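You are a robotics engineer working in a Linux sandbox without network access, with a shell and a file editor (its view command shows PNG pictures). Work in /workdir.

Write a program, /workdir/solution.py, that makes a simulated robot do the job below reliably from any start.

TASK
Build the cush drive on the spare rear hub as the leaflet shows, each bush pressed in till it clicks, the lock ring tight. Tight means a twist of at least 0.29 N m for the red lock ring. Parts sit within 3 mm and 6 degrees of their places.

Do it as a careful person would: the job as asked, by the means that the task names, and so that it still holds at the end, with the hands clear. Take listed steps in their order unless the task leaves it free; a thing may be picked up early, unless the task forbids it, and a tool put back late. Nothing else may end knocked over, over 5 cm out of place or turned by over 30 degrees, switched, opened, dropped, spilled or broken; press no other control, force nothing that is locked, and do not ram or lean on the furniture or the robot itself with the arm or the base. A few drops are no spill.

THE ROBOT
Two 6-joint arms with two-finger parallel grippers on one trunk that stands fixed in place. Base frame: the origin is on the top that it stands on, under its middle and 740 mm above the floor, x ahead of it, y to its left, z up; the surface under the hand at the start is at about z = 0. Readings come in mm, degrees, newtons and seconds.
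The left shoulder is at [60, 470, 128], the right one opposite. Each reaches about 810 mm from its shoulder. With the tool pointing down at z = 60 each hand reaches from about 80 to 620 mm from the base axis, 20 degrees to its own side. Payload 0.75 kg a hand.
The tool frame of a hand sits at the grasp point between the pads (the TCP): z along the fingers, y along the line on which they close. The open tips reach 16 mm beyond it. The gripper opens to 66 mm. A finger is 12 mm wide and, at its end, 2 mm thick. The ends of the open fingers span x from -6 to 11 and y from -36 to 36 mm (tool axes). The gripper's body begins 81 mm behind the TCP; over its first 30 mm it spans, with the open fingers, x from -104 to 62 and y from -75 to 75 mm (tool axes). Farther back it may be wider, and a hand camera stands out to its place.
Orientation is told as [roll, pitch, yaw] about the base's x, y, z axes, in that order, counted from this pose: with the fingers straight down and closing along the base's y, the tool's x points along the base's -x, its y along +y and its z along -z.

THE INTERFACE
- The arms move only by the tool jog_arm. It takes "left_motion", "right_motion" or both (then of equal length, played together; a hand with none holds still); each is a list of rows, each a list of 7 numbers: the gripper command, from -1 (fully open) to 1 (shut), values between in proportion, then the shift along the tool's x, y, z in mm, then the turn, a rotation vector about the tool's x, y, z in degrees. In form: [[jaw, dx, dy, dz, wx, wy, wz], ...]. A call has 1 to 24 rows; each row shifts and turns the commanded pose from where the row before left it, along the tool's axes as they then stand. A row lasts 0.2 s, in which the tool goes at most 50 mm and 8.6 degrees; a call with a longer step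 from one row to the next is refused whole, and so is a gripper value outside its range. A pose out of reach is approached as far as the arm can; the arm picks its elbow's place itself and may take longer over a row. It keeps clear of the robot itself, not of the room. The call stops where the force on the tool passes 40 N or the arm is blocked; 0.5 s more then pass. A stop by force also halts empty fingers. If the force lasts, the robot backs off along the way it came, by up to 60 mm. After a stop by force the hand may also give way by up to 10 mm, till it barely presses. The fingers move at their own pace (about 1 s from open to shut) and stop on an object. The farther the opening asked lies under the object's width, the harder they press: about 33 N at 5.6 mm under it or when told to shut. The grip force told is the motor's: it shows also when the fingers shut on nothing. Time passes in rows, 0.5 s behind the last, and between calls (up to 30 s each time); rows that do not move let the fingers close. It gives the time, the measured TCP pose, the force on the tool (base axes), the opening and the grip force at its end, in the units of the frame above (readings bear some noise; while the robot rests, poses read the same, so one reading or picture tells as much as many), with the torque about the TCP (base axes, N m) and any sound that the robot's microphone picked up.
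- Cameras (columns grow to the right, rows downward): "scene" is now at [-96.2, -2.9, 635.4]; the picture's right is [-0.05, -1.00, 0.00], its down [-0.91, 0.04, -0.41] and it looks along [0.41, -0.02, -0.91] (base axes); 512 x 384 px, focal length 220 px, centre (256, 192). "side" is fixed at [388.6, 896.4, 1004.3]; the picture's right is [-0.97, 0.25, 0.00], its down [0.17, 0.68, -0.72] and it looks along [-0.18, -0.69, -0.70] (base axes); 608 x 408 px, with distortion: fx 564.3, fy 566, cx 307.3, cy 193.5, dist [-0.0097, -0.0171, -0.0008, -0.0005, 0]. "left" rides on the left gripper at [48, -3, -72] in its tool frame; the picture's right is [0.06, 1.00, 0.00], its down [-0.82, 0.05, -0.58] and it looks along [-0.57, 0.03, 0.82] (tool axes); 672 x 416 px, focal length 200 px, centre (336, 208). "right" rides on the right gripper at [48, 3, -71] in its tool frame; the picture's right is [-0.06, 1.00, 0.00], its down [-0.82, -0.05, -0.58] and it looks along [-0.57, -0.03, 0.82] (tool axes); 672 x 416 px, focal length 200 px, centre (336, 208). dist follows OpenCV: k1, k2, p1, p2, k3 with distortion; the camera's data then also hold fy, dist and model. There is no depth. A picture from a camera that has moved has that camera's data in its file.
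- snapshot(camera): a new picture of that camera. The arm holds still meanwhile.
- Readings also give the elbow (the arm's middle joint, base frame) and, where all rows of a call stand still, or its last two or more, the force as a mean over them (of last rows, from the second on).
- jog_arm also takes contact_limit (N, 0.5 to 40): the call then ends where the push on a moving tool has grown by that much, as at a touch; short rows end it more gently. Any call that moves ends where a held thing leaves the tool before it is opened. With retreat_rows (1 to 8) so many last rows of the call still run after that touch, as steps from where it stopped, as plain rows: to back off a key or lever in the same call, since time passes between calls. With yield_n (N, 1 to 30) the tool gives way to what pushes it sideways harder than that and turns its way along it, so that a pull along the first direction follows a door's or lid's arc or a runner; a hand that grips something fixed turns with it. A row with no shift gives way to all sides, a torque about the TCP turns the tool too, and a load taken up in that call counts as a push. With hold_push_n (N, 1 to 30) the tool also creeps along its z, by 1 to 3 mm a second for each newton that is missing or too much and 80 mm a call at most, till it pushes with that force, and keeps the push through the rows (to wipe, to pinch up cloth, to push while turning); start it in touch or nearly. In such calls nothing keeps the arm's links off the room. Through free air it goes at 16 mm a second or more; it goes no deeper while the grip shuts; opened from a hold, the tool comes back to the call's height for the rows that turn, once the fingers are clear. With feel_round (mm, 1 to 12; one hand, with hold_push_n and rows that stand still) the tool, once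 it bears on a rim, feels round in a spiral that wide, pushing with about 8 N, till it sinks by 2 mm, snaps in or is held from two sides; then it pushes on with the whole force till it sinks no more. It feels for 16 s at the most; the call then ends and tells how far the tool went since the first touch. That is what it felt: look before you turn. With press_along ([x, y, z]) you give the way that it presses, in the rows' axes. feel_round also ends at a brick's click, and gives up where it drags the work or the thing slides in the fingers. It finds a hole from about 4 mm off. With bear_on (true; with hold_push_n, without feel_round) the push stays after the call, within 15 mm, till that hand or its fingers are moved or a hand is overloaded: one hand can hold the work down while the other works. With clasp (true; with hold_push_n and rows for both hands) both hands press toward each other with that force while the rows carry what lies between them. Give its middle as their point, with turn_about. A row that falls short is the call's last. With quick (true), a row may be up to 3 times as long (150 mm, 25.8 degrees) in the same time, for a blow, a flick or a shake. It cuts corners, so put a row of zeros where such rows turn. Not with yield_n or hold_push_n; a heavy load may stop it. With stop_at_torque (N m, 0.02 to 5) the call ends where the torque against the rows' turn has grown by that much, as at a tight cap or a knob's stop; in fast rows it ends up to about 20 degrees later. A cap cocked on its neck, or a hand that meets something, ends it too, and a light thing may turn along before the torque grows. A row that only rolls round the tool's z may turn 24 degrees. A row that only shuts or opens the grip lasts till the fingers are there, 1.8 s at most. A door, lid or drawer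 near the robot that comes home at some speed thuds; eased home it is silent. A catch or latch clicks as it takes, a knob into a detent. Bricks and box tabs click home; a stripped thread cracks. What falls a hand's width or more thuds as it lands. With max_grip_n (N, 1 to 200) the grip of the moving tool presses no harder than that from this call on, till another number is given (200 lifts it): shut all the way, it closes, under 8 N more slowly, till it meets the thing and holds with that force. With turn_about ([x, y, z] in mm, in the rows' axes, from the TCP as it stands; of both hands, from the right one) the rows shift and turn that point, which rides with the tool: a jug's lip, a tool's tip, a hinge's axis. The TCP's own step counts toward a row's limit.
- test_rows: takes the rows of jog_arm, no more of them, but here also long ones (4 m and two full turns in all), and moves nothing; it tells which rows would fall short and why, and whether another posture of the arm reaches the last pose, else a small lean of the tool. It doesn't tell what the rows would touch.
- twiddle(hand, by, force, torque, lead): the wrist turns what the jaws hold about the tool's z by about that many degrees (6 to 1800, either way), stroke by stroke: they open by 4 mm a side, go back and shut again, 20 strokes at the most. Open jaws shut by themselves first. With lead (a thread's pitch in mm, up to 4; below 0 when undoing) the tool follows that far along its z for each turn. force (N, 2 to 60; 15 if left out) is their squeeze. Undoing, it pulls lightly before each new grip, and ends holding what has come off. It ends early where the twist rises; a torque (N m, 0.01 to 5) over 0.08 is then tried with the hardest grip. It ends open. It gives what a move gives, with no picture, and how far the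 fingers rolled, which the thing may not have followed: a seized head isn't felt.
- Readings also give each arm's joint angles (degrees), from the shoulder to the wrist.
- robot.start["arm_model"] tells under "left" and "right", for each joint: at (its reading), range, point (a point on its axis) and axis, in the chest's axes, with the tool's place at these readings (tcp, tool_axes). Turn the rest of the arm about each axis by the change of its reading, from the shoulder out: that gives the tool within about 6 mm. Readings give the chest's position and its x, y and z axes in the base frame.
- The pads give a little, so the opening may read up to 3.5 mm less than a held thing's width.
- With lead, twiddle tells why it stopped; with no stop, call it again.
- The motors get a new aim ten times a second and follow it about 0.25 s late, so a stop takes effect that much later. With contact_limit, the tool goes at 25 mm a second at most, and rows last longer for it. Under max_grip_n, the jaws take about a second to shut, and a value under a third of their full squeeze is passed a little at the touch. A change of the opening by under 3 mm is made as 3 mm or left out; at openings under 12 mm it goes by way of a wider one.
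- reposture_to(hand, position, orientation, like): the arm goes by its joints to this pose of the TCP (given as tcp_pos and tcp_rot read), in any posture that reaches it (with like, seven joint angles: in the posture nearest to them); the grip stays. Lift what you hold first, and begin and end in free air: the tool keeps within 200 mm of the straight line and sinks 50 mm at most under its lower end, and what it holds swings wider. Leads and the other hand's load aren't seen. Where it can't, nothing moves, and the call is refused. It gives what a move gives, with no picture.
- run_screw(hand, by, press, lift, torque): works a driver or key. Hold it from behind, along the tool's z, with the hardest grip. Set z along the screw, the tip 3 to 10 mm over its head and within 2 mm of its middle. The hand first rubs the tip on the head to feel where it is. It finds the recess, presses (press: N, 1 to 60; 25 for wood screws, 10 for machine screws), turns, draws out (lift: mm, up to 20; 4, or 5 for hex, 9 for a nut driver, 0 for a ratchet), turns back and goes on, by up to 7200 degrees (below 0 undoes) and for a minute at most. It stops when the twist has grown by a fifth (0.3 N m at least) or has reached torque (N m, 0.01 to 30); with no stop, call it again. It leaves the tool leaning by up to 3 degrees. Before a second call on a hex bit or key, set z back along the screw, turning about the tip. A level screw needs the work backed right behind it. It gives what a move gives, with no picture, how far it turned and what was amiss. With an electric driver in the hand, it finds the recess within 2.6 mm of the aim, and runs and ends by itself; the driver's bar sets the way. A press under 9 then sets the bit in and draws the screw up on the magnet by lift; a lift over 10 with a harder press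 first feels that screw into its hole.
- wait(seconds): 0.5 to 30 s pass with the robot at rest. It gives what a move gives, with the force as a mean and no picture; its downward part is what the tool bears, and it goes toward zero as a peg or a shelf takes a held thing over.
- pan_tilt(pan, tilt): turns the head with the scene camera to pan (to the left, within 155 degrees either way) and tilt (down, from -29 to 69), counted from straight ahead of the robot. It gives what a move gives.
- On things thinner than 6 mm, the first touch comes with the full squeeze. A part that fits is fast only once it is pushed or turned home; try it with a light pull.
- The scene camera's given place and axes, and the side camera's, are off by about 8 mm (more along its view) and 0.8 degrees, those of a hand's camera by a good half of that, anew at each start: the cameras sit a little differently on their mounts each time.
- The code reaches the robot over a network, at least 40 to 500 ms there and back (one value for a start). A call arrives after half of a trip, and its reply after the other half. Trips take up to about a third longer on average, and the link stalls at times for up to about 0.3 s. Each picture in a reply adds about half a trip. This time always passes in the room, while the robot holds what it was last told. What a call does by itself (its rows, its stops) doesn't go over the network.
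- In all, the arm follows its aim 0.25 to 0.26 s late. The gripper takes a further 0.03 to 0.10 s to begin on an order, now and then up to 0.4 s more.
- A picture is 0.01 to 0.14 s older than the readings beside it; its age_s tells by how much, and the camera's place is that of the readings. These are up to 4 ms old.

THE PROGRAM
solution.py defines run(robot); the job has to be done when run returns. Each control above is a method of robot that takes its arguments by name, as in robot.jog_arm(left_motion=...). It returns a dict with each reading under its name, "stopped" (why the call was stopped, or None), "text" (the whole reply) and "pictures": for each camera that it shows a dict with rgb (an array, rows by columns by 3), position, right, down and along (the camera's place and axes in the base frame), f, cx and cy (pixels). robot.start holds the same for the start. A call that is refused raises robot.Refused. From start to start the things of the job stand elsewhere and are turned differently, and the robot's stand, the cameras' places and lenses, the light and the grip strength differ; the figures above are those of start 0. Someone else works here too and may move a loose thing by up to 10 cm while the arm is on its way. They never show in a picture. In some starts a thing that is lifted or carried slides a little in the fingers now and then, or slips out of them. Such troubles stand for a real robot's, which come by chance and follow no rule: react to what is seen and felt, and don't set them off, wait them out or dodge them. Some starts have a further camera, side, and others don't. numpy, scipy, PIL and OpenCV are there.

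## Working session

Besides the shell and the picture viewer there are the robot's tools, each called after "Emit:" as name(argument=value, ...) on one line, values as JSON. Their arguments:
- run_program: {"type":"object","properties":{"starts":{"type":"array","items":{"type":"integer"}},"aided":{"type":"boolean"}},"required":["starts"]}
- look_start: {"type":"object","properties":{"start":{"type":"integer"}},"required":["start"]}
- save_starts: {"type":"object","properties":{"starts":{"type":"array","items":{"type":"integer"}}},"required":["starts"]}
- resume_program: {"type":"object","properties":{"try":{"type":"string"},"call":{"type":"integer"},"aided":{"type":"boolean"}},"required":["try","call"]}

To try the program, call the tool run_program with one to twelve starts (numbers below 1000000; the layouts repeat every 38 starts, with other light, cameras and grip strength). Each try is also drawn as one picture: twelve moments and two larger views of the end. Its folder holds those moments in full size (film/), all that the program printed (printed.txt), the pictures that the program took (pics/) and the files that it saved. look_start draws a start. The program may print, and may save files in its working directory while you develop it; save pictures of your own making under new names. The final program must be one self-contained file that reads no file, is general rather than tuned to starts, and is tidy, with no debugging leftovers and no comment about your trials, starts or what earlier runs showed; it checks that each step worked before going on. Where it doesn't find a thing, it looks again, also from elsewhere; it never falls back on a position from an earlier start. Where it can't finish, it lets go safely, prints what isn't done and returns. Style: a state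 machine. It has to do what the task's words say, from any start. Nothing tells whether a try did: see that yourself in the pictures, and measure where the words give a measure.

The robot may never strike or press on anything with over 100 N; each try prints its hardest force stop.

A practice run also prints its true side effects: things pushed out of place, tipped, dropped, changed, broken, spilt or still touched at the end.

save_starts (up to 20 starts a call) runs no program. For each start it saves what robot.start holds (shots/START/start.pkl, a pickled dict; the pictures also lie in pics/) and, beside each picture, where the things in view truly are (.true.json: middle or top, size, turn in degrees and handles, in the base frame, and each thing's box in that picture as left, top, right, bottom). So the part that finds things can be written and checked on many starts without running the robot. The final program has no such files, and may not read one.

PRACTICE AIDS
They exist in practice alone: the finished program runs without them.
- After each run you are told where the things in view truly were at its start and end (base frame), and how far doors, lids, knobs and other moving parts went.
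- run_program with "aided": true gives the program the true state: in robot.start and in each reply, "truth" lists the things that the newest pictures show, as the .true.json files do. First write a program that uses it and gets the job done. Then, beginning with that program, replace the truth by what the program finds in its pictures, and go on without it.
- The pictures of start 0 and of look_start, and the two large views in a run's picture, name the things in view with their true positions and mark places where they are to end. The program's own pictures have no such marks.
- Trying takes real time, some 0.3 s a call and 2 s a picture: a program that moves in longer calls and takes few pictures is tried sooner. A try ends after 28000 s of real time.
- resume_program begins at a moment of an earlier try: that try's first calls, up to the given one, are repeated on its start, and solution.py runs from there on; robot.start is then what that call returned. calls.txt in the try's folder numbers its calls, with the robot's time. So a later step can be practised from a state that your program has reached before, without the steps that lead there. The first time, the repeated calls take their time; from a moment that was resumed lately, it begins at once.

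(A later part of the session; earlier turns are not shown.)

```bash
cd /workdir && cat src/c_arm.py src/d_room.py src/e_survey.py
```

```text
# ---------------------------------------------------------------- the robot

OPEN_WIDTH = 66.0
SHUT = 1.0
FINGER_SHAPE = np.array([(-2.5, -0.5, 17), (10, -0.5, 17), (10, 3.7, 15), (16.5, 17.5, -17), (21, 150, -15),
                         (-30, 150, -62), (-31, 7, -62)])
LEAST_TURN = np.array([0.05, 0.15, 0.08, 0.1, 0.1, 0.2])


def jaw_for(width):
    return float(np.clip(1 - 2 * width / OPEN_WIDTH, -1, 1))


class Link:
    """Passes calls to the robot, keeps the newest readings and listens for a click."""

    def __init__(self, robot):
        self.robot, self.reply, self.clicked = robot, robot.start, False

    def listen(self, reply):
        heard = " ".join(line for line in reply["text"].splitlines() if "heard" in line)
        self.clicked |= "snap" in heard or "click" in heard
        return reply

    def call(self, control, **arguments):
        self.reply = self.listen(getattr(self.robot, control)(**arguments))
        return self.reply

    def picture(self, camera):
        return self.listen(self.robot.snapshot(camera=camera))["pictures"][camera]


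class Arm:
    """One arm, moved in true poses: its calibration and its joints' friction are allowed for."""

    # Corrections: base shift (3) and tilt (2), joint offsets (6), camera shift (3) and turn (3).
    SPREAD = np.array([3, 3, 2, 0.3, 0.3, 1.5, 0.4, 0.5, 3, 2.5, 4, 4, 4, 4, 0.4, 0.4, 0.4])

    def __init__(self, link, side):
        self.link, self.side = link, side
        self.errors = np.zeros(len(self.SPREAD))
        self.jaw = -1.0
        self.aim = self.q
        self.mount = inverse(read_pose(link.reply, side)) @ View.told_frame(link.reply["pictures"][side])

    @property
    def q(self):
        return joints(self.side, read_pose(self.link.reply, self.side))

    @property
    def width(self):
        return self.link.reply[self.side + "_gripper_width"]

    @property
    def force(self):
        return np.array(self.link.reply[self.side + "_ft_force"])

    @property
    def twist(self):
        return self.link.reply[self.side + "_torque"][2]

    @property
    def tool(self):
        return self.true_tool(self.q, self.errors)

    def base_error(self, errors):
        pivot = pose(shoulder(self.side))
        return pivot @ small_pose([*errors[:5], 0]) @ inverse(pivot)

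    def true_tool(self, q, errors):
        return self.base_error(errors) @ forward(self.side, q + errors[5:11])

    def true_camera(self, told, errors):
        q = joints(self.side, told @ inverse(self.mount))
        return self.true_tool(q, errors) @ self.camera_in_tool(errors)

    def camera_in_tool(self, errors):
        return pose(errors[11:14]) @ self.mount @ pose(rotation=rot(errors[14:]))

    def q_for(self, tool):
        return joints(self.side, inverse(self.base_error(self.errors)) @ tool) - self.errors[5:11]

    def q_near(self, tool):
        return self.q_for(within_reach(self.side, tool))

    def reaches(self, tool):
        q = self.q_for(tool)
        return bool(np.all(q > JOINT_LOW) and np.all(q < JOINT_HIGH))

    def look(self):
        picture = self.link.picture(self.side)
        told = View.told_frame(picture)
        view = View(picture, self.true_camera(told, self.errors))
        view.told, view.tool = told, view.frame @ inverse(self.camera_in_tool(self.errors))
        for side in (-1, 1):
            view.hide(apply(view.tool, (FINGER_SHAPE + [0, self.width / 2, 0]) * [1, side, 1]))
        return view

    # -- moving

    def between(self, start, end, step):
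        """Joint angles along a path that swings round the shoulder and keeps the wrist in range."""
        def polar(q):
            tool = forward(self.side, q)
            arm = tool[:3, 3] - shoulder(self.side)
            swing = heading(arm)
            local = rot_z(-swing) @ tool[:3, :3] @ DOWN
            axis = np.cross(UP, local[:, 2])
            tip = axis * math.degrees(math.acos(min(1, local[2, 2]))) / max(np.linalg.norm(axis), 1e-9)
            twist = heading((rot(-tip) @ local)[:, 0])
            return np.array([swing, math.hypot(arm[0], arm[1]), arm[2], tip[0], tip[1], twist])

        def unfold(values):
            swing, radius, height, tip_x, tip_y, twist = values
            return pose(shoulder(self.side) + radius * toward(swing) + UP * height,
                        rot_z(swing) @ rot([tip_x, tip_y, 0]) @ rot_z(twist) @ DOWN)

        first, last = polar(start), polar(end)
        change = last - first
        length = math.hypot(math.radians(change[0]) * max(first[1], last[1]), *change[1:3])
        turn = math.hypot(change[0] + change[5], *change[3:5])
        count = max(1, math.ceil(length / step), math.ceil(turn / 7.5))
        tools = [unfold(first + change * (k + 1) / count) for k in range(count)]
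        return [joints(self.side, within_reach(self.side, tool)) for tool in tools]

    def rows_to(self, start, end):
        """Rows that take the motors' aim from one set of joint angles to another."""
        before, after = forward(self.side, start), forward(self.side, end)
        change = inverse(before) @ after
        turn = rotvec(change)
        if np.linalg.norm(change[:3, 3]) > 49 or np.linalg.norm(turn) > 8.5:
            return self.rows_to(start, (start + end) / 2) + self.rows_to((start + end) / 2, end)
        return [[self.jaw, *map(float, change[:3, 3]), *map(float, turn)]]

    def follow(self, route, touching=False, **options):
        """Moves through joint angles, with each aim led by the joint's lag."""
        rows, aim, held, going = [], self.aim, self.q, np.zeros(6)
        for index, q in enumerate(route):
            way = np.sign(q - held)
            worth = ((np.array(route[index:]) - held) * way).max(axis=0) > LEAST_TURN
            moving = worth | (way == going)
            going, held = np.where(moving, way, going), np.where(moving, q, held)
            falling, rising = joint_lag(q)
            following = np.where(moving, q + np.where(going > 0, rising, falling), aim)
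            rows += self.rows_to(aim, following)
            aim = following
        before = self.q
        reply = self.send(rows, **options)
        self.aim = self.q if reply["stopped"] else aim
        if not touching and not reply["stopped"]:
            self.learn_aim(np.where(np.abs(self.q - before) > 0.15, going, 0))
        return reply

    def nudge(self, shift=(0, 0, 0), turn=0.0, about=None, rest=1):
        """Shifts the motors' aim and turns it about an upright line, wherever the tool is held back."""
        aimed = self.true_tool(self.aim, self.errors)
        pivot = pose(aimed[:3, 3] if about is None else about)
        aim = self.q_for(shifted(pivot @ spin(turn) @ inverse(pivot) @ aimed, shift))
        reply = self.send(self.rows_to(self.aim, aim) + self.still(rest))
        self.aim = self.q if reply["stopped"] else aim
        return reply

    def roll(self, angle, step, rest=0, **options):
        """Turns the hand about the tool's z axis, by `step` degrees a row at most."""
        count = math.ceil(abs(angle) / step)
        reply = self.send([[self.jaw, 0, 0, 0, 0, 0, float(angle) / count]] * count + self.still(rest), **options)
        self.aim = self.q if reply["stopped"] else self.aim + [0, 0, 0, 0, 0, SIGN[self.side] * angle]
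        return reply

    def feel_down(self, push, width):
        """Feels round for a hole under the held part and pushes it in; then takes the push off."""
        down = [float(value) for value in -self.tool[2, :3]]
        self.send(self.still(3), hold_push_n=push, feel_round=width, press_along=down)
        self.aim = self.q
        for _ in range(4):
            if self.force[2] < 9:
                break
            self.nudge(UP * (self.force[2] - 4) / 1.3)
        self.aim = self.q

    def relax(self):
        """Takes the push off by bringing the motors' aim back to where the joints stand."""
        q = self.q
        aim = np.clip(self.aim, *[q + 0.5 * lag for lag in joint_lag(q)])
        self.send(self.rows_to(self.aim, aim) + self.still(1))
        self.aim = aim

    def learn_aim(self, going, gain=0.6):
        """Corrects the belief about the motors' aim from where the joints came to rest."""
        q = self.q
        falling, rising = joint_lag(q)
        aim = np.clip(self.aim, q + falling - 0.15, q + rising + 0.15)
        self.aim = np.where(going != 0, aim + gain * (q + np.where(going > 0, rising, falling) - aim), aim)

    def send(self, rows, **options):
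        for first in range(0, len(rows), 24):
            reply = self.link.call("jog_arm", **{self.side + "_motion": rows[first:first + 24]}, **options)
            if reply["stopped"]:
                break
        return reply

    def still(self, count):
        return [[self.jaw, 0, 0, 0, 0, 0, 0]] * count

    def move(self, *tools, step=35.0, **options):
        for tool in tools:
            reply = self.follow(self.between(self.q, self.q_near(tool), step), **options)
            if reply["stopped"]:
                break
        return reply

    def set_jaw(self, jaw, **options):
        self.jaw = jaw
        return self.send(self.still(2), **options)


class Calibration:
    """Finds both arms' errors and the hub's pose from the hands' views of the hub."""

    def __init__(self, arms, hub):
        self.arms, self.hub, self.sightings = arms, hub, []

    def add(self, arm, view, fit):
        noise = np.linalg.inv(fit.information + 1e-6 * np.eye(6)) + np.diag([0.15] * 3 + [0.08] * 3) ** 2
        weight = np.linalg.cholesky(np.linalg.inv(noise)).T
        self.sightings.append((arm, view.told, inverse(view.frame) @ fit.frame, weight))
        self.solve()

    def unpack(self, values):
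        size = len(Arm.SPREAD)
        hub = pose([values[0], values[1], HUB_TOP], rot_z(values[2]))
        return hub, {side: values[3 + k * size:3 + (k + 1) * size] for k, side in enumerate(self.arms)}

    def misfit(self, values):
        hub, errors = self.unpack(values)
        terms = [errors[side] / Arm.SPREAD for side in self.arms]
        for arm, told, seen, weight in self.sightings:
            gap = inverse(arm.true_camera(told, errors[arm.side]) @ seen) @ hub
            terms.append(weight @ np.concatenate([gap[:3, 3], np.degrees(cv2.Rodrigues(gap[:3, :3])[0].ravel())]))
        return np.concatenate(terms)

    def solve(self):
        values = np.concatenate([self.hub[:2, 3], [heading(self.hub[:, 0])]] + [arm.errors for arm in self.arms.values()])
        for _ in range(2):
            misfit = self.misfit(values)
            slopes = np.stack([(self.misfit(values + 1e-3 * unit) - misfit) / 1e-3 for unit in np.eye(len(values))], 1)
            values = values - np.linalg.lstsq(slopes, misfit, rcond=None)[0]
        self.hub, errors = self.unpack(values)
        for side, arm in self.arms.items():
            arm.errors = errors[side]
        self.worst = float(np.abs(self.misfit(values)).max())
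# ---------------------------------------------------------------- keeping clear

def slab(xs, ys, z, pad):
    """Points (x, y, z, pad) that cover a rectangle across the tool."""
    x, y = np.meshgrid(*[np.linspace(low, high, 1 + math.ceil((high - low) / 14)) for low, high in (xs, ys)])
    return np.stack([x.ravel(), y.ravel(), np.full(x.size, z), np.full(x.size, pad)], 1)


HAND_BODY = np.concatenate([slab((-38, 25), (-77, 77), -75, 5), slab((25, 62), (-14, 14), -70, 6),
                            slab((-120, -45), (-35, 35), -99, 5), slab((-120, -115), (-35, 35), -138, 5),
                            [(0, 0, z, 50) for z in (-150, -180, -210)]])
FINGER_BODY = np.concatenate([slab(xs, (0, thickness), z, 0) for z, xs, thickness in (
    (16, (-2, 9), 3), (8, (-4, 11), 6), (0, (-7, 13), 10), (-9, (-10, 16), 14), (-18, (-14, 20), 18),
    (-31, (-21, 25), 23), (-45, (-28, 30), 27), (-60, (-26, 26), 28))])


def hand_points(opening):
    finger = FINGER_BODY + [0, opening / 2, 0, 0]
    return np.concatenate([HAND_BODY, finger, finger * [1, -1, 1, 1]])


def load_points(kind, hold):
    """Points round the underside of a part that lies at `hold` in the tool's frame."""
    circles = [arc((0, 0, 0), radius, 6 + int(radius / 2), 0).points for radius in np.arange(kind.radius, 0, -16)]
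    points = apply(hold, np.concatenate(circles + [np.zeros((1, 3))]))
    return np.column_stack([points, np.zeros(len(points))])


class Room:
    """What stands on the bench: upright columns (x, y, radius, top), boxes and the leaflet."""

    ROBOT = [(0, 0, 53, 34), (0, 0, 47, 54), (0, 0, 35, 100)] \
        + [(*shoulder(side)[:2], radius, top) for side in SIGN for radius, top in ((102, 20), (68, 170))]
    MAST = (-15, 0, 33, 700)
    # In the axes of the hub's stand: the cans, and as (x, y, half length, half width, top) its plate and the pans.
    CANS = [(370, 480, 40, 216), (370, -480, 40, 216), (250, -486, 47, 68)]
    BOXES = np.array([(0, 0, 85, 85, 8), (195, 480, 244, 77, 21), (195, -480, 244, 77, 21)], float)

    def __init__(self, hub, leaflet, parts):
        self.bench, self.leaflet = at_height(hub, 0), leaflet
        fixed = [(0, 0, 76, HUB_TOP - 4), (0, 0, AXLE_RADIUS, AXLE_TOP)] + self.CANS
        self.columns = np.array([self.MAST] + self.ROBOT
                                + [(*apply(self.bench, (x, y, 0))[:2], radius, top) for x, y, radius, top in fixed]
                                + [column for part in parts for column in part.columns()], float)

    def clearance(self, tool, body):
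        points, pads = apply(tool, body[:, :3]), body[:, 3]
        if (points[:, 2] - pads).min() < 0:
            return 0.0
        near = self.columns[np.hypot(*(self.columns[:, :2] - tool[:2, 3]).T) < self.columns[:, 2] + 260]
        aside = np.hypot(points[:, :1] - near[:, 0], points[:, 1:2] - near[:, 1]) - near[:, 2]
        to_columns = np.maximum(aside, points[:, 2:] - near[:, 3]).min(axis=1, initial=99.0)
        aside = (np.abs(apply(inverse(self.bench), points)[:, None, :2] - self.BOXES[:, :2]) - self.BOXES[:, 2:4]).max(axis=2)
        to_boxes = np.maximum(aside, points[:, 2:] - self.BOXES[:, 4]).min(axis=1)
        x, y, z = apply(inverse(self.leaflet), points).T
        to_leaflet = np.maximum(LEAFLET_SLOPE * z - x, np.abs(y) - LEAFLET_HALF_WIDTH - 10)
        return float((np.minimum.reduce([to_columns, to_boxes, to_leaflet]) - pads).min())

    def solids(self, margin):
        """Sets of points whose convex hulls cover what stands here."""
        for column in self.columns[1:]:
            yield np.concatenate(rims(column, column[2] + margin, np.linspace(0, column[3], 2 + int(column[3] / 40))))
        yield np.concatenate([rims((-0.19 * height, 0), 30 + margin, [height])[0] for height in range(0, 401, 50)])
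        for x, y, length, width, top in self.BOXES:
            yield apply(self.bench, grid(1, 0.25, (0, 1)) * (length + margin, width + margin, top) + (x, y, 0))
        sheet = grid(1, 0.25, np.linspace(0, 1, 8)) * (50 + margin, LEAFLET_HALF_WIDTH + 3 * margin, 280) + (50, 0, 0)
        yield apply(self.leaflet, sheet + sheet[:, 2:] * (LEAFLET_SLOPE, 0, 0))

    def places(self, step):
        """Places all over the bench's top."""
        x, y = np.meshgrid(np.arange(-335, 400, step), np.arange(-410, 410, step))
        places = np.column_stack([x.ravel(), y.ravel(), np.zeros(x.size)])
        return apply(self.bench, places)

    def on_top(self, places):
        """The places, each lifted onto what stands there."""
        bearing = self.columns[self.columns[:, 2] > AXLE_RADIUS]
        on_columns = np.hypot(places[:, :1] - bearing[:, 0], places[:, 1:2] - bearing[:, 1]) < bearing[:, 2]
        on_boxes = (np.abs(apply(inverse(self.bench), places)[:, None, :2] - self.BOXES[:, :2]) < self.BOXES[:, 2:4]).all(axis=2)
        tops = np.column_stack([on_columns * bearing[:, 3], on_boxes * self.BOXES[:, 4]]).max(axis=1)
        return np.column_stack([places[:, :2], tops])


class Part:
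    def __init__(self, kind, frame):
        self.kind, self.frame = kind, frame

    @property
    def place(self):
        return self.frame[:3, 3]

    @property
    def middle(self):
        return apply(self.frame, UP * self.kind.height / 2)

    def covers(self, place):
        return flat_distance(self.place, place) < self.kind.radius + 8

    def columns(self):
        slope = math.sin(math.radians(lean(self.frame)))
        return [(*self.middle[:2], radius, apply(self.frame, UP * top)[2] + radius * slope) for radius, top in self.kind.steps]


def strain(arm, room, tools, body):
    """How awkward some poses are for an arm; infinite if one is out of reach or touches something."""
    angles = np.array([arm.q_for(tool) for tool in tools])
    if np.any(angles < JOINT_LOW) or np.any(angles > JOINT_HIGH):
        return math.inf
    gap = room.clearance(tools[0], body)
    if gap < 1:
        return math.inf
    stretch = max(0, 55 - angles[:, 2].min())
    return (0.12 * max(0, 14 - gap) ** 2 + 0.015 * stretch ** 2 + 0.01 * abs(angles[0, 5]) + 0.03 * abs(angles[0, 3])
            + 30 * abs(tools[0][2, 1]))


def eased(frame, grip):
    """A part's frame on the bench, leant so far that a hand that holds it from the side keeps off the top."""
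    excess = 180 - lean(grip) - 38
    if excess <= 0 or frame[2, 3] > 0:
        return frame
    return frame @ pose(rotation=rot(excess * toward(heading(grip[:, 2]) + 90)))


def best_placing(arm, room, kind, grip, seats):
    """The easiest of some seats, and of the turns that the part allows there: (strain, the part's frame)."""
    body, options = hand_points(kind.release), []
    for seat in seats:
        for turn in range(0, 360, kind.period or 15):
            frame = eased(seat @ spin(turn), grip)
            tool = frame @ grip
            cost = strain(arm, room, [tool, raised(tool, kind.hover - kind.seat)], body)
            options.append((cost + kind.view_cost(tool, seat), frame))
    return min(options, key=lambda option: option[0])


def plan_grasp(arms, room, part, seats):
    """The easiest way to take a part to one of its seats: (strain, arm, tool pose in the part's frame)."""
    kind, best = part.kind, (math.inf, None, None)
    for tilt_cost, grips in kind.grips(part.frame):
        for arm in arms:
            if tilt_cost >= best[0]:
                continue
            body = hand_points(kind.opening)
            picks = [(tilt_cost + strain(arm, room, [part.frame @ grip, raised(part.frame @ grip, 15)], body), grip)
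                     for grip in grips]
            for cost, grip in sorted(picks, key=lambda pick: pick[0])[:4 if kind.period else 1]:
                if cost < best[0]:
                    cost += best_placing(arm, room, kind, grip, seats)[0]
                    best = min(best, (cost, arm, grip), key=lambda plan: plan[0])
    return best


def plan_way(arm, room, goal, body):
    """Poses that take the hand up, across and down to the goal: the lowest way that keeps clear."""
    start, options = arm.tool, []
    lowest = max(start[2, 3], goal[2, 3])
    between = shoulder(arm.side) + 300 * toward(heading(goal[:3, 3] - shoulder(arm.side)) / 2)
    for height in np.arange(lowest, max(lowest + 1, 250), 25):
        ends = [at_height(start, height), at_height(goal, height)]
        swings = [rot_z(heading(between - shoulder(arm.side)) - heading(end[:3, 3] - shoulder(arm.side))) for end in ends]
        turning = [pose([*between[:2], height], swing @ end[:3, :3]) for swing, end in zip(swings, ends)]
        for way in (ends, [ends[0], *turning, ends[1]]):
            angles = [arm.q_near(tool) for tool in way]
            route = [q for pair in zip(angles, angles[1:]) for q in arm.between(*pair, 20)]
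            gaps = [room.clearance(arm.true_tool(q, arm.errors), body) for q in angles[:1] + route]
            if min(gaps) >= min(18, gaps[0] - 1, gaps[-1] - 1) and min(gaps) > 6:
                return way + [goal]
            options.append((min(gaps), way + [goal]))
    return max(options, key=lambda option: option[0])[1]
# ---------------------------------------------------------------- finding the loose parts

def ramp(values, low, high):
    return np.clip((values - low) / (high - low), 0, 1)


class Survey:
    """Searches one picture for loose parts, the large ones first."""

    FAINT = 0.33

    def __init__(self, view, room):
        self.view, self.room, self.behind_fingers = copy.copy(view), room, view.hidden
        for solid in room.solids(3 + view.eye[2] / 100):
            self.view.hide_solid(solid)
        self.reach = 1.2 * view.eye[2] + 40
        places = room.places(3.0)
        self.places = places[np.hypot(*(places - view.eye).T[:2]) < self.reach]
        pixels = view.project(places[::7])
        colours = nearest(view.colour, pixels[self.view.shows(pixels)])
        greys = colours[colours.min(axis=1) > 0.65 * colours.max(axis=1)]
        balanced = view.colour / (np.median(greys, axis=0) if len(greys) > 20 else 128)
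        self.hue, self.saturation, self.value = cv2.split(cv2.cvtColor(np.float32(balanced), cv2.COLOR_RGB2HSV))

    def likeness(self, kind):
        """How much each pixel looks like the kind's core."""
        if kind.hues is None:
            return ramp(self.value, *kind.darkness) * ramp(self.saturation * self.value, 0.2, 0.1)
        low, high = kind.hues
        beside = np.abs(wrap(self.hue - (low + high) / 2)) - (high - low) / 2
        return ramp(beside, 3, 0) * ramp(self.saturation, 0.15, 0.4) * ramp(self.value, 0.12, 0.25)

    def shown(self, kind, place):
        return self.view.shows(self.view.project(place + np.concatenate([kind.core, kind.halo[-1]]))).mean()

    def scores(self, kind, likeness, places):
        inner = self.view.project(places[:, None] + kind.core)
        outer = self.view.project(places[:, None, None] + kind.halo)
        shown, clear = self.view.shows(inner), self.view.shows(outer).all(axis=1)
        filled = (nearest(likeness, inner) * shown).sum(axis=1) / np.maximum(shown.sum(axis=1), 0.6 * len(kind.core))
        spilt = np.where(clear, nearest(likeness, outer).min(axis=1), 0.0 if kind.hues else 0.7).mean(axis=1)
        return filled - spilt

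    def spot(self, kind, places):
        """Yields (frame, score) of what looks like the kind at some places, the best first."""
        likeness = self.likeness(kind)
        probes = self.view.project(places[:, None] + kind.core[::5])
        places = places[(nearest(likeness, probes) * self.view.shows(probes)).mean(axis=1) > 0.2]
        for _ in range(7):
            scores = self.scores(kind, likeness, places) if len(places) else np.zeros(0)
            places, scores = places[scores > self.FAINT], scores[scores > self.FAINT]
            if not len(places):
                return
            near = np.hypot(*(places - places[scores.argmax()]).T[:2]) < (12 if kind is FLANGE else 1.6 * kind.radius)
            frame, score = pose(places[near & (scores > scores.max() - 0.06)].mean(axis=0)), scores.max()
            if kind is FLANGE:
                frames = [frame @ spin(turn) for turn in range(0, 72, 6)]
                frame, score = slide_model(self.view, [self.value / 0.15], kind.outline, frames, grid(4, 2), 1.5, 1.0)
            yield frame, score
            places = places[~near]

    def hide(self, part):
        for column in part.columns():
            self.view.hide_solid(np.concatenate(rims(column, column[2] + 1, (part.place[2], column[3]))))

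    def hunches(self, kind, known):
        """What might be a part that has fallen over or onto something, as (score, part)."""
        self.view.hidden = self.behind_fingers
        for part in known:
            if part.kind is kind:
                self.hide(part)
        places = self.room.on_top(self.places)
        places = places[(places[:, 2] < AXLE_TOP) & (apply(inverse(self.room.leaflet), places)[:, 0] < 0)]
        return [(score, Part(kind, frame)) for frame, score in self.spot(kind, places)]

    def update(self, parts, certain=None):
        """Brings a list of loose parts up to date; the one that is `certain` stays as it is."""
        for kind in (SPROCKET, RING, BUSH, SPACER, FLANGE, COLLAR):
            unseen = [part for part in parts if part.kind is kind]
            for frame, score in self.spot(kind, self.places + UP * kind.foot):
                place = frame[:3, 3]
                shown = self.shown(kind, place) if score > kind.least_score else 0
                known = min(unseen, key=lambda part: flat_distance(part.place, place), default=None)
                if known and flat_distance(known.place, place) < 22 + kind.radius / 3:
                    unseen.remove(known)
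                    if known is not certain and shown > 0.85:
                        known.frame = frame
                elif shown > 0.65 and (kind.hues or not any(part.covers(place) for part in parts)):
                    parts.append(Part(kind, frame))
                else:
                    continue
                self.hide(Part(kind, frame))
            for part in unseen:
                in_reach = flat_distance(part.place, self.view.eye) < self.reach - 20
                if part is not certain and in_reach and self.shown(kind, part.place) > 0.85:
                    parts.remove(part)
```

```bash
cd /workdir && sed -n 1,290p src/f_job.py
```

```text
# ---------------------------------------------------------------- the job

ORDER = [BUSH] * 5 + [SPACER, FLANGE, SPROCKET, RING, COLLAR]
SPROCKET_REST = Kind("sprocket rest", 55.0, SPROCKET.foot, GREY)
GOOD_SHARE = 0.55
SEATED_SHARE = 0.38
MOST_VISITS = 12
TIGHT_TWIST = 0.5
THREAD_TURN = 800.0
RING_HOME = SPROCKET.seat + SPROCKET.height
LOG = lambda *words: None  #DBG


class Dropped(Exception):
    """The part has left the fingers."""


class Bumped(Exception):
    """A move through free air was stopped."""


class Stuck(Exception):
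    """The job cannot go on."""


class Job:
    """The state machine: each state is a method that returns the next one."""

    def __init__(self, robot):
        self.link, self.refused = Link(robot), robot.Refused
        self.arms = {side: Arm(self.link, side) for side in SIGN}
        self.hub = self.leaflet = self.first_view = None
        self.head_error = np.eye(4)
        self.loose, self.built, self.fixtures, self.mistaken = [], [], [], []
        self.tight, self.turned = False, 0.0
        self.arm = self.part = self.grip = self.hold = self.seat = None
        self.seats, self.aside = [], False
        self.visits = {}

    def run(self):
        state = self.find_hub
        while state:
            try:
                key = state.__name__, len(self.built)
                self.visits[key] = self.visits.get(key, 0) + 1
                LOG("==", *key, "t=%.0f" % self.link.reply["clock"])  #DBG
                if self.visits[key] > MOST_VISITS:
                    raise Stuck("the step '%s' keeps failing" % state.__name__)
                state = state()
            except Dropped:
                state = self.recover
            except Bumped:
                state = self.back_off
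            except (Stuck, self.refused) as trouble:
                return self.give_up(trouble)

    # -- what the states share

    def visit(self, state):
        return self.visits.get((state.__name__, len(self.built)), 0)

    def room(self, *extra):
        parts = [part for part in self.loose + self.built + self.fixtures if part is not self.part]
        return Room(self.hub, self.leaflet, parts + list(extra))

    def free_seats(self, kind):
        seat = at_height(self.hub, kind.seat)
        if kind is not BUSH:
            return [seat]
        pockets = [seat @ spin(turn) @ pose([PITCH_RADIUS, 0, 0]) for turn in range(0, 360, 72)]
        return [pocket for pocket in pockets if not any(part.covers(pocket[:3, 3]) for part in self.built)]

    def free_spots(self, kind):
        """Places on the bench with much room round them."""
        room, body = self.room(), load_points(kind, np.eye(4))
        spots = [pose(place) for place in room.places(40.0)
                 if 130 < place[0] < 400 and flat_distance(place, self.hub[:3, 3]) > 170]
        halves = [[spot for spot in spots if spot[1, 3] * sign > 0] for sign in (-1, 1)]
        return [spot for half in halves for spot in sorted(half, key=lambda spot: -room.clearance(raised(spot, 1), body))[:2]]

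    def survey(self, view, certain=None):
        Survey(view, Room(self.hub, self.leaflet, self.built + self.fixtures)).update(self.loose, certain)
        self.loose = [part for part in self.loose if part is certain or not self.is_mistaken(part)]
        LOG("map", *["%s(%.0f,%.0f)" % (p.kind.name.split()[-1][:3], *p.place[:2]) for p in self.loose])  #DBG

    def is_mistaken(self, part):
        return any(other.kind is part.kind and flat_distance(other.place, part.place) < 18 for other in self.mistaken)

    def missing(self):
        """Whether a part of the kind that comes next has still to be found."""
        kinds = ORDER[len(self.built):]
        return sum(part.kind is kinds[0] for part in self.loose) < kinds.count(kinds[0])

    def scene(self):
        view = View(self.link.picture("scene"))
        view.frame = view.frame @ self.head_error
        return view

    def look_at(self, part):
        """The working hand's view, without what the axle and a pocket would hide of a part."""
        view = self.arm.look()
        if flat_distance(part.place, self.hub[:3, 3]) < HUB_RADIUS:
            view.floor = HUB_TOP - 3
            foot = min(part.place[2] + part.kind.height, AXLE_TOP)
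            view.hide_solid(np.concatenate(rims(self.hub[:3, 3], AXLE_RADIUS + 1, (foot, AXLE_TOP))))
        return view

    def is_home(self, fit, home):
        gap = fit.frame[:3, 3] - home[:3, 3]
        return fit.share > SEATED_SHARE and math.hypot(*gap[:2]) < 4 and abs(gap[2]) < 5 and lean(fit.frame) < 6

    def nearest_arm(self, place):
        return min(self.arms.values(), key=lambda arm: flat_distance(shoulder(arm.side), place))

    def holding(self):
        return self.hold is not None and self.arm.width > self.part.kind.width - 12

    def held_height(self):
        return (self.arm.tool @ self.hold)[2, 3]

    def move(self, *tools, touching=False, **options):
        reply = self.arm.move(*tools, touching=touching, **options)
        LOG("mv", "z%.1f" % (self.held_height() if self.hold is not None else self.arm.tool[2, 3]), self.arm.tool[:3, 3] - tools[-1][:3, 3], self.arm.force, "w%.1f" % self.arm.width)  #DBG
        if self.hold is not None and not self.holding():
            raise Dropped
        if reply["stopped"] and not touching:
            raise Bumped

    def go(self, goal):
        """Takes the hand, and what it holds, over everything to a pose."""
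        body = hand_points(max(self.arm.width, OPEN_WIDTH * (1 - self.arm.jaw) / 2))
        if self.hold is not None:
            body = np.concatenate([body, load_points(self.part.kind, self.hold)])
        room = self.room(self.part) if self.part in self.loose + self.built else self.room()
        self.move(*plan_way(self.arm, room, goal, body))

    def settle(self, goal):
        """Comes down to a pose, once more if friction leaves the hand beside it."""
        for attempt in range(3):
            self.move(*[raised(goal, height) for height in ((18, 7, 0) if attempt else (7, 0))])
            if flat_distance(self.arm.tool[:3, 3], goal[:3, 3]) < 1.2:
                break

    def park(self, arm):
        self.arm, arm.jaw = arm, -1.0
        place = hand_pose([280, -420 * SIGN[arm.side], 250], 0)
        if self.leaflet is None:
            self.move(place)
        elif np.linalg.norm(arm.tool[:3, 3] - place[:3, 3]) > 40:
            self.go(place)

    def use(self, arm):
        """Clears the bench for one arm, or for the head's view."""
        for other in sorted(self.arms.values(), key=lambda other: other is not self.arm):
            if other is not arm:
                self.park(other)
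        self.arm = arm

    def let_go(self, opening):
        """Opens the fingers and lifts them clear of the part."""
        self.hold = None
        self.arm.relax()
        self.arm.set_jaw(jaw_for(opening), max_grip_n=200)
        self.move(raised(self.arm.tool, 30))

    # -- getting to know the bench

    def find_hub(self):
        self.use(None)
        for pan, tilt in ((0, 64), (15, 58), (-15, 58), (0, 48)):
            self.link.call("pan_tilt", pan=pan, tilt=tilt)
            self.first_view = self.scene()
            self.hub, match = spot_hub(self.first_view)
            if match > HUB_MATCH:
                self.leaflet = spot_leaflet(self.first_view, self.hub)
                return self.calibrate
        raise Stuck("the hub is not to be seen")

    def calibrate(self):
        calibration, views = Calibration(self.arms, self.hub), []
        for arm in self.arms.values():
            self.use(arm)
            outward, found = heading(self.hub[:3, 3] - shoulder(arm.side)), 0
            for turn, back, height, tilt in ((0, 20, 200, 0), (-70, 0, 195, 0), (-140, 0, 200, 0), (0, 150, 130, 20),
                                             (70, 0, 195, 0), (140, 0, 200, 0), (35, 20, 215, 0), (-35, 20, 215, 0)):
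                if found == 6:
                    break
                tool = hand_pose([*(calibration.hub[:3, 3] - back * toward(outward + turn))[:2], height], outward + turn, tilt)
                tools = [shifted(tool, -nearer * toward(outward)) for nearer in range(0, 200, 5)]
                tool = next(filter(arm.reaches, tools), tools[-1])
                self.move(at_height(arm.tool, max(arm.tool[2, 3], 195)), at_height(tool, max(height, 195)), tool)
                view = arm.look()
                views.append((arm, view))
                fit = fit_hub(view, calibration.hub, 15 if found else 36)
                if fit.share > 0.5:
                    calibration.add(arm, view, fit)
                    found += 1
            LOG("cal", arm.side, found, calibration.worst, arm.errors)  #DBG
            if found < 4 or calibration.worst > 8:
                arm.errors = np.zeros(len(Arm.SPREAD))
                return self.find_hub
        self.hub = calibration.hub
        LOG(("cal", {side: arm.errors for side, arm in self.arms.items()}, self.hub))  #DBG
        self.head_error = pose(rotation=aim_at_hub(self.first_view, self.hub))
        self.first_view.frame = self.first_view.frame @ self.head_error
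        self.leaflet = spot_leaflet(self.first_view, self.hub)
        self.survey(self.first_view)
        for arm, view in views:
            view.frame = arm.true_camera(view.told, arm.errors)
            self.survey(view)
        return self.choose

    def tour(self):
        """Yields views of the whole bench: the head's, then each hand's from several places."""
        self.use(None)
        yield self.scene()
        for x, y in ((0, 30), (130, 110), (-130, 110), (0, 250), (170, 280), (-230, 250)):
            for side, sign in SIGN.items():
                self.use(self.arms[side])
                place = apply(at_height(self.hub, 190), (x, -sign * y, 0))
                self.go(within_reach(side, hand_pose(place, heading(place - shoulder(side)))))
                yield self.arm.look()

    def search(self):
        """Looks for the next part where it might stand and, failing that, where it might have fallen."""
        kind, hunches, self.part = ORDER[len(self.built)], [], None
        for view in self.tour():
            self.survey(view)
            if not self.missing():
                return self.choose
            hunches += Survey(view, self.room()).hunches(kind, self.loose + self.built)
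        hunches = [(score, part) for score, part in hunches if not self.is_mistaken(part)
                   and not any(other.kind is kind and other.covers(part.place) for other in self.loose + self.built)]
        LOG("hunches", *["%.2f(%.0f,%.0f,%.0f)" % (s, *p.place) for s, p in sorted(hunches, key=lambda h: -h[0])[:6]])  #DBG
        if not hunches:
            if not self.mistaken:
                raise Stuck("a part is not to be found")
            self.mistaken = []
            return self.search
        self.part = max(hunches, key=lambda hunch: hunch[0])[1]
        self.loose.append(self.part)
        return self.examine

    # -- taking a part

    def choose(self):
        """Picks the next part, and the arm and grip for it."""
        if len(self.built) == len(ORDER):
            return self.finish
        kind = ORDER[len(self.built)]
        parts = [part for part in self.loose if part.kind is kind]
        if self.missing():
            return self.search
        if kind is SPROCKET:
            mounted = Part(SPROCKET, self.free_seats(SPROCKET)[0])
            for self.part in [part for part in self.loose if part.kind in (RING, COLLAR)]:
                if (flat_distance(self.part.place, mounted.place) < 165
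                        and plan_grasp(self.arms.values(), self.room(mounted), self.part, self.free_seats(self.part.kind))[0] > 30):
                    return self.plan(aside=True)
        self.part = max(parts, key=lambda part: abs(part.place[1])) if kind is BUSH else parts[-1]
        return self.plan(aside=False)

    def plan(self, aside):
        """Plans to take the part to its seat or, where that cannot be done at once, to a freer spot."""
        aside = aside or (lean(self.part.frame) > 1 and self.part.kind is not SPROCKET)
        self.aside, self.seats = aside, (self.free_spots if aside else self.free_seats)(self.part.kind)
        cost, arm, self.grip = plan_grasp(self.arms.values(), self.room(), self.part, self.seats)
        LOG("plan", self.part.kind.name, self.part.place, "aside" * aside, "cost %.1f" % cost, arm and (arm.side, round(180 - lean(self.grip))))  #DBG
        if arm is None:
            if aside:
                raise Stuck("the %s cannot be gripped where it lies" % self.part.kind.name)
            return self.plan(aside=True)
        self.use(arm)
        return self.locate

    def locate(self):
        """Looks at the part from close by."""
        arm, part, kind = self.arm, self.part, self.part.kind
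        arm.jaw = -1.0
        if kind is SPROCKET:
            outward = heading(part.place - shoulder(arm.side))
            self.go(hand_pose([*(part.place + 15 * toward(outward))[:2], 120], outward))
        else:
            self.go(raised(part.frame @ self.grip, 60 if kind is FLANGE else 62 + kind.depth - kind.height))
        view = self.look_at(part)
        fit = find_near(view, kind, part.frame, 20)
        LOG("found", fit.frame[:3, 3], fit.frame[:3, 3] - part.place, "share %.2f" % fit.share, fit.count)  #DBG
        if fit.share > GOOD_SHARE:
            part.frame = fit.frame
            self.survey(view, certain=part)
```

```bash
cd /workdir && sed -n 290,540p src/f_job.py; cat dev/wrap.py dev/rec.py; cat ev lg
```

```text
            self.survey(view, certain=part)
            return self.grasp
        self.survey(view)
        return self.examine if part in self.loose else self.choose

    def examine(self):
        """Looks from several sides at a part that does not lie as expected."""
        part, kind = self.part, self.part.kind
        arm, room, body = self.nearest_arm(part.place), self.room(part), hand_points(OPEN_WIDTH)
        self.use(arm)
        arm.jaw = -1.0
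        for turn in np.roll((0, 110, -110), self.visit(self.examine) - 1):
            tool = hand_pose(part.middle, heading(part.place - shoulder(arm.side)) + turn)
            tools = [within_reach(arm.side, raised(tool, kind.radius + height)) for height in range(45, 200, 15)]
            self.go(next((tool for tool in tools if room.clearance(tool, body) > 15), tools[-1]))
            view = self.look_at(part)
            fit = find_tumbled(view, kind, part.middle)
            LOG("tumbled", fit.frame[:3, 3], "lean %.0f" % lean(fit.frame), "share %.2f" % fit.share, fit.count)  #DBG
            if part.frame is self.seat and not self.aside and self.is_home(fit, self.seat):
                self.loose.remove(part)
                return self.settle_part
            if fit.share > GOOD_SHARE:
                part.frame = fit.frame
                self.survey(view, certain=part)
                return self.plan(aside=False)
        self.loose.remove(part)
        self.mistaken.append(part)
        return self.choose

    def grasp(self):
        arm, part, kind = self.arm, self.part, self.part.kind
        self.grip = plan_grasp([arm], self.room(), part, self.seats)[2]
        if self.grip is None:
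            return self.choose
        arm.jaw = jaw_for(kind.opening)
        if kind.period or angle_between(arm.tool, part.frame @ self.grip) > 20:
            self.go(raised(part.frame @ self.grip, kind.depth + 28))
        self.settle(raised(part.frame @ self.grip, kind.depth + 10))
        fit = find_near(self.look_at(part), kind, part.frame, 2)
        LOG("again", fit.frame[:3, 3] - part.place, "share %.2f" % fit.share, fit.count)  #DBG
        if fit.share < GOOD_SHARE:
            return self.locate
        part.frame = fit.frame
        self.move(raised(part.frame @ self.grip, 5), part.frame @ self.grip)
        arm.set_jaw(SHUT, max_grip_n=kind.force)
        LOG("grip w", arm.width, arm.tool[:3, 3] - (part.frame @ self.grip)[:3, 3], arm.force)  #DBG
        if not kind.width - 10 < arm.width < kind.width + 3:
            self.let_go(kind.opening)
            return self.locate
        self.hold = inverse(arm.tool) @ part.frame
        if kind is not SPROCKET:
            self.hold[1, 3] = 0
        elif not self.fixtures:
            self.fixtures.append(Part(SPROCKET_REST, at_height(part.frame, 0)))
        self.loose.remove(part)
        self.move(raised(arm.tool, 25))
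        self.check_hold(trust=True)
        return self.carry

    def check_hold(self, trust):
        """Sees how the part lies in the fingers; small changes count only where the picture is to be trusted."""
        view, kind = self.arm.look(), self.part.kind
        fit = fit_held(view, kind, self.hold, kind.held_spread, kind.squash)
        free = find_held(view, kind, self.hold)
        for name, f in (("held", fit), ("free", free)):  #DBG
            LOG(name, f.frame[:3, 3] - self.hold[:3, 3], rotvec(f.frame[:3, :3] @ self.hold[:3, :3].T), "share %.2f" % f.share, f.count)  #DBG
        if free.count > 1.2 * fit.count + 3 and not alike(free.frame, fit.frame, 2, 4):
            self.hold = free.frame
            LOG("SLID")  #DBG
        elif trust or not alike(fit.frame, self.hold, 1, 2.5):
            self.hold = fit.frame

    # -- putting it on

    def carry(self):
        kind = self.part.kind
        cost, self.seat = best_placing(self.arm, self.room(), kind, inverse(self.hold), self.seats)
        LOG("seat", self.seat[:3, 3], "cost %.1f" % cost)  #DBG
        if self.aside:
            return self.set_down
        self.go(self.tool_at(kind.hover + (0 if kind is BUSH else 20)))
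        self.check_hold(trust=kind is SPROCKET)
        return self.press_in if kind is BUSH else self.lower

    def tool_at(self, height):
        """The tool's pose that holds the part's underside at a height over its seat."""
        return at_height(self.seat, height) @ inverse(self.hold)

    def take_back(self):
        """Takes a part that will not go on back to the bench, to grip it anew."""
        self.check_hold(trust=False)
        self.aside, self.seats = True, self.free_spots(self.part.kind)
        return self.carry

    def set_down(self):
        lowest = self.part.kind.radius * math.sin(math.radians(lean(self.seat)))
        self.go(self.tool_at(lowest + 20))
        self.move(self.tool_at(lowest + 8), self.tool_at(lowest - 3), touching=True, step=12)
        self.part.frame = upright(self.seat)
        self.loose.append(self.part)
        self.let_go(self.part.kind.opening)
        return self.choose

    def press_in(self):
        self.link.clicked = False
        for height in (92, 85, 81):
            self.move(self.tool_at(height))
        self.arm.feel_down(10, 3)
        LOG("felt", (self.arm.tool @ self.hold)[:3, 3] - self.seat[:3, 3], self.arm.force, self.arm.width, self.link.clicked)  #DBG
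        if not self.link.clicked and self.held_height() > HUB_TOP - 8:
            self.move(self.tool_at(BUSH.hover + 10))
            return self.take_back
        self.let_go(BUSH.release)
        return self.inspect

    def press_home(self):
        """Presses on a bush with the fingertips till it clicks."""
        arm = self.arm
        yaw = heading(-arm.tool[:, 0])
        tilt = math.degrees(math.asin(arm.tool[:3, 2] @ toward(yaw)))
        tool = hand_pose(self.seat[:3, 3] + UP * (BUSH.height + 1), yaw, tilt) @ pose([-4, 0, -FINGER_TIP])
        arm.jaw = jaw_for(19)
        self.move(raised(tool, 14))
        arm.set_jaw(jaw_for(19))
        self.move(raised(tool, 6), tool, touching=True)
        for _ in range(10):
            stopped = arm.nudge(-4 * UP)["stopped"]
            LOG("thumb", arm.tool[:3, 3] - tool[:3, 3], arm.force)  #DBG
            if stopped or self.link.clicked or arm.force[2] > 31 + 3 * self.visit(self.press_home):
                break
        self.let_go(BUSH.release)
        return self.inspect

    def lower(self):
        """Lowers a part over the axle, feeling for the way wherever it is held up."""
        arm, kind = self.arm, self.part.kind
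        self.seat = self.seat @ spin((0, 2, -2)[(self.visit(self.lower) - 1) % 3])
        self.settle(self.tool_at(kind.hover))
        for catch in kind.catches:
            for height in (catch + 16, catch + 6):
                if height < self.held_height() - 4:
                    self.move(self.tool_at(height), touching=True, step=12)
            for height in (catch - 6, catch - 11):
                if self.held_height() > catch - 3:
                    self.move(self.tool_at(height), touching=True, step=6)
            if self.held_height() > catch - 3:
                arm.feel_down(8, 4)
                LOG("felt", (self.arm.tool @ self.hold)[:3, 3] - self.seat[:3, 3], self.arm.force, self.arm.width)  #DBG
            if self.held_height() > catch - 3:
                self.move(self.tool_at(kind.hover))
                return self.take_back if self.visit(self.lower) % 3 == 0 and kind is not SPROCKET else self.carry
        for height in (kind.seat + 8, kind.seat - 2, kind.seat - 7):
            if self.held_height() > max(height + 3, kind.seat + 0.8):
                self.move(self.tool_at(height), touching=True, step=12)
        self.let_go(kind.release)
        return self.inspect

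    def inspect(self):
        """Sees whether the part sits in its place."""
        arm, part, kind = self.arm, self.part, self.part.kind
        arm.jaw, part.frame = -1.0, self.seat
        self.move(raised(arm.tool, 30 if kind.period else 10))
        model, home = (BUSH_END, at_height(self.seat, HUB_TOP)) if kind is BUSH else (kind, self.seat)
        fit = fit_part(self.look_at(part), model, home, [1, 1, 3, 1, 1, 2], (4, 3, 2))
        LOG("sits", kind.name, fit.frame[:3, 3] - home[:3, 3], "lean %.1f" % lean(fit.frame), "share %.2f" % fit.share, fit.count)  #DBG
        if self.is_home(fit, home):
            return self.settle_part
        self.loose.append(part)
        return self.examine

    def settle_part(self):
        """Counts a part that lies in its place as built; a bush has to have clicked."""
        if self.part.kind is BUSH and not self.link.clicked and self.visit(self.press_home) < 4:
            return self.press_home
        self.built.append(self.part)
        return self.tighten if self.part.kind is RING else self.choose

    def tighten(self):
        """Runs the lock ring down with a light grip, then turns it tight with a hard one."""
        arm = self.nearest_arm(self.hub[:3, 3])
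        self.use(arm)
        tool = hand_pose([*self.hub[:2, 3], 127], heading(self.hub[:3, 3] - shoulder(arm.side)) + 140)
        arm.jaw = -1.0
        self.go(raised(tool, 40))
        self.move(raised(tool, 14))
        self.settle(tool)
        for _ in range(8):
            arm.set_jaw(SHUT, max_grip_n=10)
            start = arm.q[5]
            stopped = arm.roll(276, 12, stop_at_torque=0.2)["stopped"]
            turned = abs(arm.q[5] - start)
            self.turned += turned
            LOG("stroke", "%.0f" % turned, arm.tool[:3, 3] - tool[:3, 3], arm.force, arm.twist, arm.width)  #DBG
            arm.set_jaw(-1.0)
            arm.roll(-max(turned, 1), 23)
            if stopped:
                break
        arm.set_jaw(SHUT, max_grip_n=200)
        for _ in range(24):
            arm.roll(1.5, 1.5, rest=2)
            LOG("twist", "%.1f" % arm.q[5], arm.tool[:3, 3] - tool[:3, 3], arm.force, arm.twist, arm.width)  #DBG
            if arm.twist > TIGHT_TWIST:
                self.tight = abs(arm.width - RING.width) < 5
                break
        arm.set_jaw(-1.0)
        arm.aim = arm.q
        self.move(raised(arm.tool, 35))
        home = at_height(self.hub, RING_HOME)
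        fit = fit_part(self.look_at(self.part), RING, home, [1, 1, 3, 1, 1, 0], (4, 3, 2))
        LOG("ring", fit.frame[:3, 3] - self.hub[:3, 3] * [1, 1, 0], "share %.2f" % fit.share)  #DBG
        if self.tight and self.turned < THREAD_TURN and not alike(fit.frame, home, 3, 4):
            self.tight = False
            raise Stuck("the lock ring binds before it is down")
        return self.choose if self.tight else self.tighten

    # -- troubles, and the end

    def recover(self):
        self.let_go(OPEN_WIDTH)
        return self.search

    def back_off(self):
        self.arm.move(raised(self.arm.tool, 25))
        return self.carry if self.holding() else self.recover

    def finish(self):
        self.use(None)
        print("The cush drive is built.")

    def give_up(self, trouble):
        """Sets down what is held, takes the hands away and tells what is left to do."""
        left = [kind.name for kind in ORDER[len(self.built):]] + ([] if self.tight else ["tightening the lock ring"])
        print("Stopped: %s. Not done: %s." % (trouble, ", ".join(left)))
        with contextlib.suppress(Dropped, Bumped, self.refused):
            if self.holding():
                self.aside, self.seats = True, self.free_spots(self.part.kind)
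                self.carry()
                self.set_down()
        with contextlib.suppress(Bumped, self.refused):
            self.hold = None
            self.use(None)


def run(robot):
    Job(robot).run()
import sys,traceback; sys.path.insert(0,'/workdir/dev')
import sol
from rec import *
class Rec2(Rec):
    def dump(s,x):
        super().dump(x)
        if x[0] in('cal','start'): s.T=getattr(s,'T',None) or (x[0]=='start' and x[2].get('truth'));return
        r=x[2];n=[l for l in r['text'].split('\n') if l.strip() and not l.startswith(('left','right','chest','head','clock','stops so far'))]
        if x[0]=='snapshot': n=[l for l in n if 'heard' in l]
        if n or r.get('stopped'): s.log('  >>',' | '.join(n).replace('; the commanded pose is now the measured one','').replace(' tool went since the first touch','').replace('it sank and bears again, or is held from two sides','sank')[:200])
def go(robot,replay=None):
    robot=Rec2(robot,replay);last=[None]
    def log(*a):
        if isinstance(a[0],tuple): robot.dump(a[0]);return
        if a[0]=='map':
            last[0]=a;return
        if last[0]: robot.log(*last[0]);last[0]=None
        robot.log(*a)
        if a[0] in('free','sits','ring') and job.part and robot.last.get('truth'):
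            w={'sprocket':'quick','red lock ring':'lock'}.get(job.part.kind.name,job.part.kind.name.split()[-1]);p=job.arm.tool[:3,3]
            t=sorted([t for t in robot.last['truth'] if w in t['name']],key=lambda t:np.linalg.norm(t['centre']-p))
            if t:
                F=job.arm.tool@job.hold if job.hold is not None else job.seat
                robot.log('  TRUE-belief',t[0]['centre']-sol.apply(F,[0,0,job.part.kind.height/2]),'tilt',t[0]['tilt'],'vs %.1f'%sol.lean(F))
    sol.LOG=log;job=sol.Job(robot)
    try: job.run()
    except Exception: robot.log(traceback.format_exc());raise
import pickle,numpy as np,time
np.set_printoptions(suppress=True,precision=2,linewidth=200)
class Rec:
    """records every call for offline study"""
    def __init__(s,robot,replay=None):
        s.old=[]
        if replay:
            C=load(replay[0]);s.old=[c for c in C[1:] if c[0]!='cal'][:replay[1]]
        s.robot=robot;s.start=C[0][2] if replay else robot.start;s.Refused=robot.Refused;s.n=0
        s.f=open('calls.pkl','wb');s.t=open('log.txt','w');s.dump(('start',{},s.start))
    def dump(s,x): pickle.dump(x,s.f);s.f.flush()
    def log(s,*a): print('[%d]'%s.n,*a,file=s.t,flush=True)
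    def __getattr__(s,name):
        def f(**kw):
            if s.n<len(s.old):
                assert s.old[s.n][0]==name,(s.n,name,s.old[s.n][0]);r=s.old[s.n][2]
            else: r=getattr(s.robot,name)(**kw)
            s.n+=1;s.dump((name,kw,r));s.last=r;return r
        return f
def load(run):
    import glob
    f=open((glob.glob(f'/workdir/runs/{run}') or sorted(glob.glob(f'/workdir/runs/{run}*')))[-1]+'/calls.pkl','rb');out=[]
    while True:
        try: out.append(pickle.load(f))
        except EOFError: return out

def notes(r):
    return ' | '.join(l for l in r['text'].split('\n') if not l.startswith(('left','right','chest','head','clock')))
#!/usr/bin/env python3
import re,sys,glob
for f in sorted(glob.glob('/workdir/runs/%s*/log.txt'%sys.argv[1]),key=lambda f:(len(f),f)):
    T=open(f).read();L=T.split('\n');o=[]
    for l in L:
        m=re.match(r'\[(\d+)\] (?:== )?(search|examine|take_back|recover|back_off|SLID|find_hub)( \d+)?',l)
        if m and m.group(1)!='0': o.append('%s%s@%s'%(m.group(2)[:6],(m.group(3) or '').strip(),m.group(1)))
        if ' aside ' in l: o.append('aside@'+l.split()[0])
        if 'left the tool' in l: o.append('LEFT'+l.split()[0])
        m=re.search(r'heard: ([^|]*)',l)
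        if m and m.group(1).strip()!='snap': o.append(m.group(1).strip()+l.split()[0])
    tw=re.findall(r'\] twist .*\] (\S+) \S+',T);rz=re.findall(r'\] ring \[.*?(\S+) *\]',T)
    print(f.split('/')[3][9:],'snaps',len(re.findall('heard:[^|\n]*snap',T)),'press',T.count('== press_home'),'lower',T.count('== lower'),'twist',*tw[-3:],'z',*rz,'turn',sum(map(int,re.findall(r'stroke (\d+)',T))),*o,'CRASH'*('Traceback' in T))
#!/bin/bash
cat /workdir/runs/$1/log.txt | sed 's/  */ /g; s/\[ /[/g; s/ \]/]/g'
```

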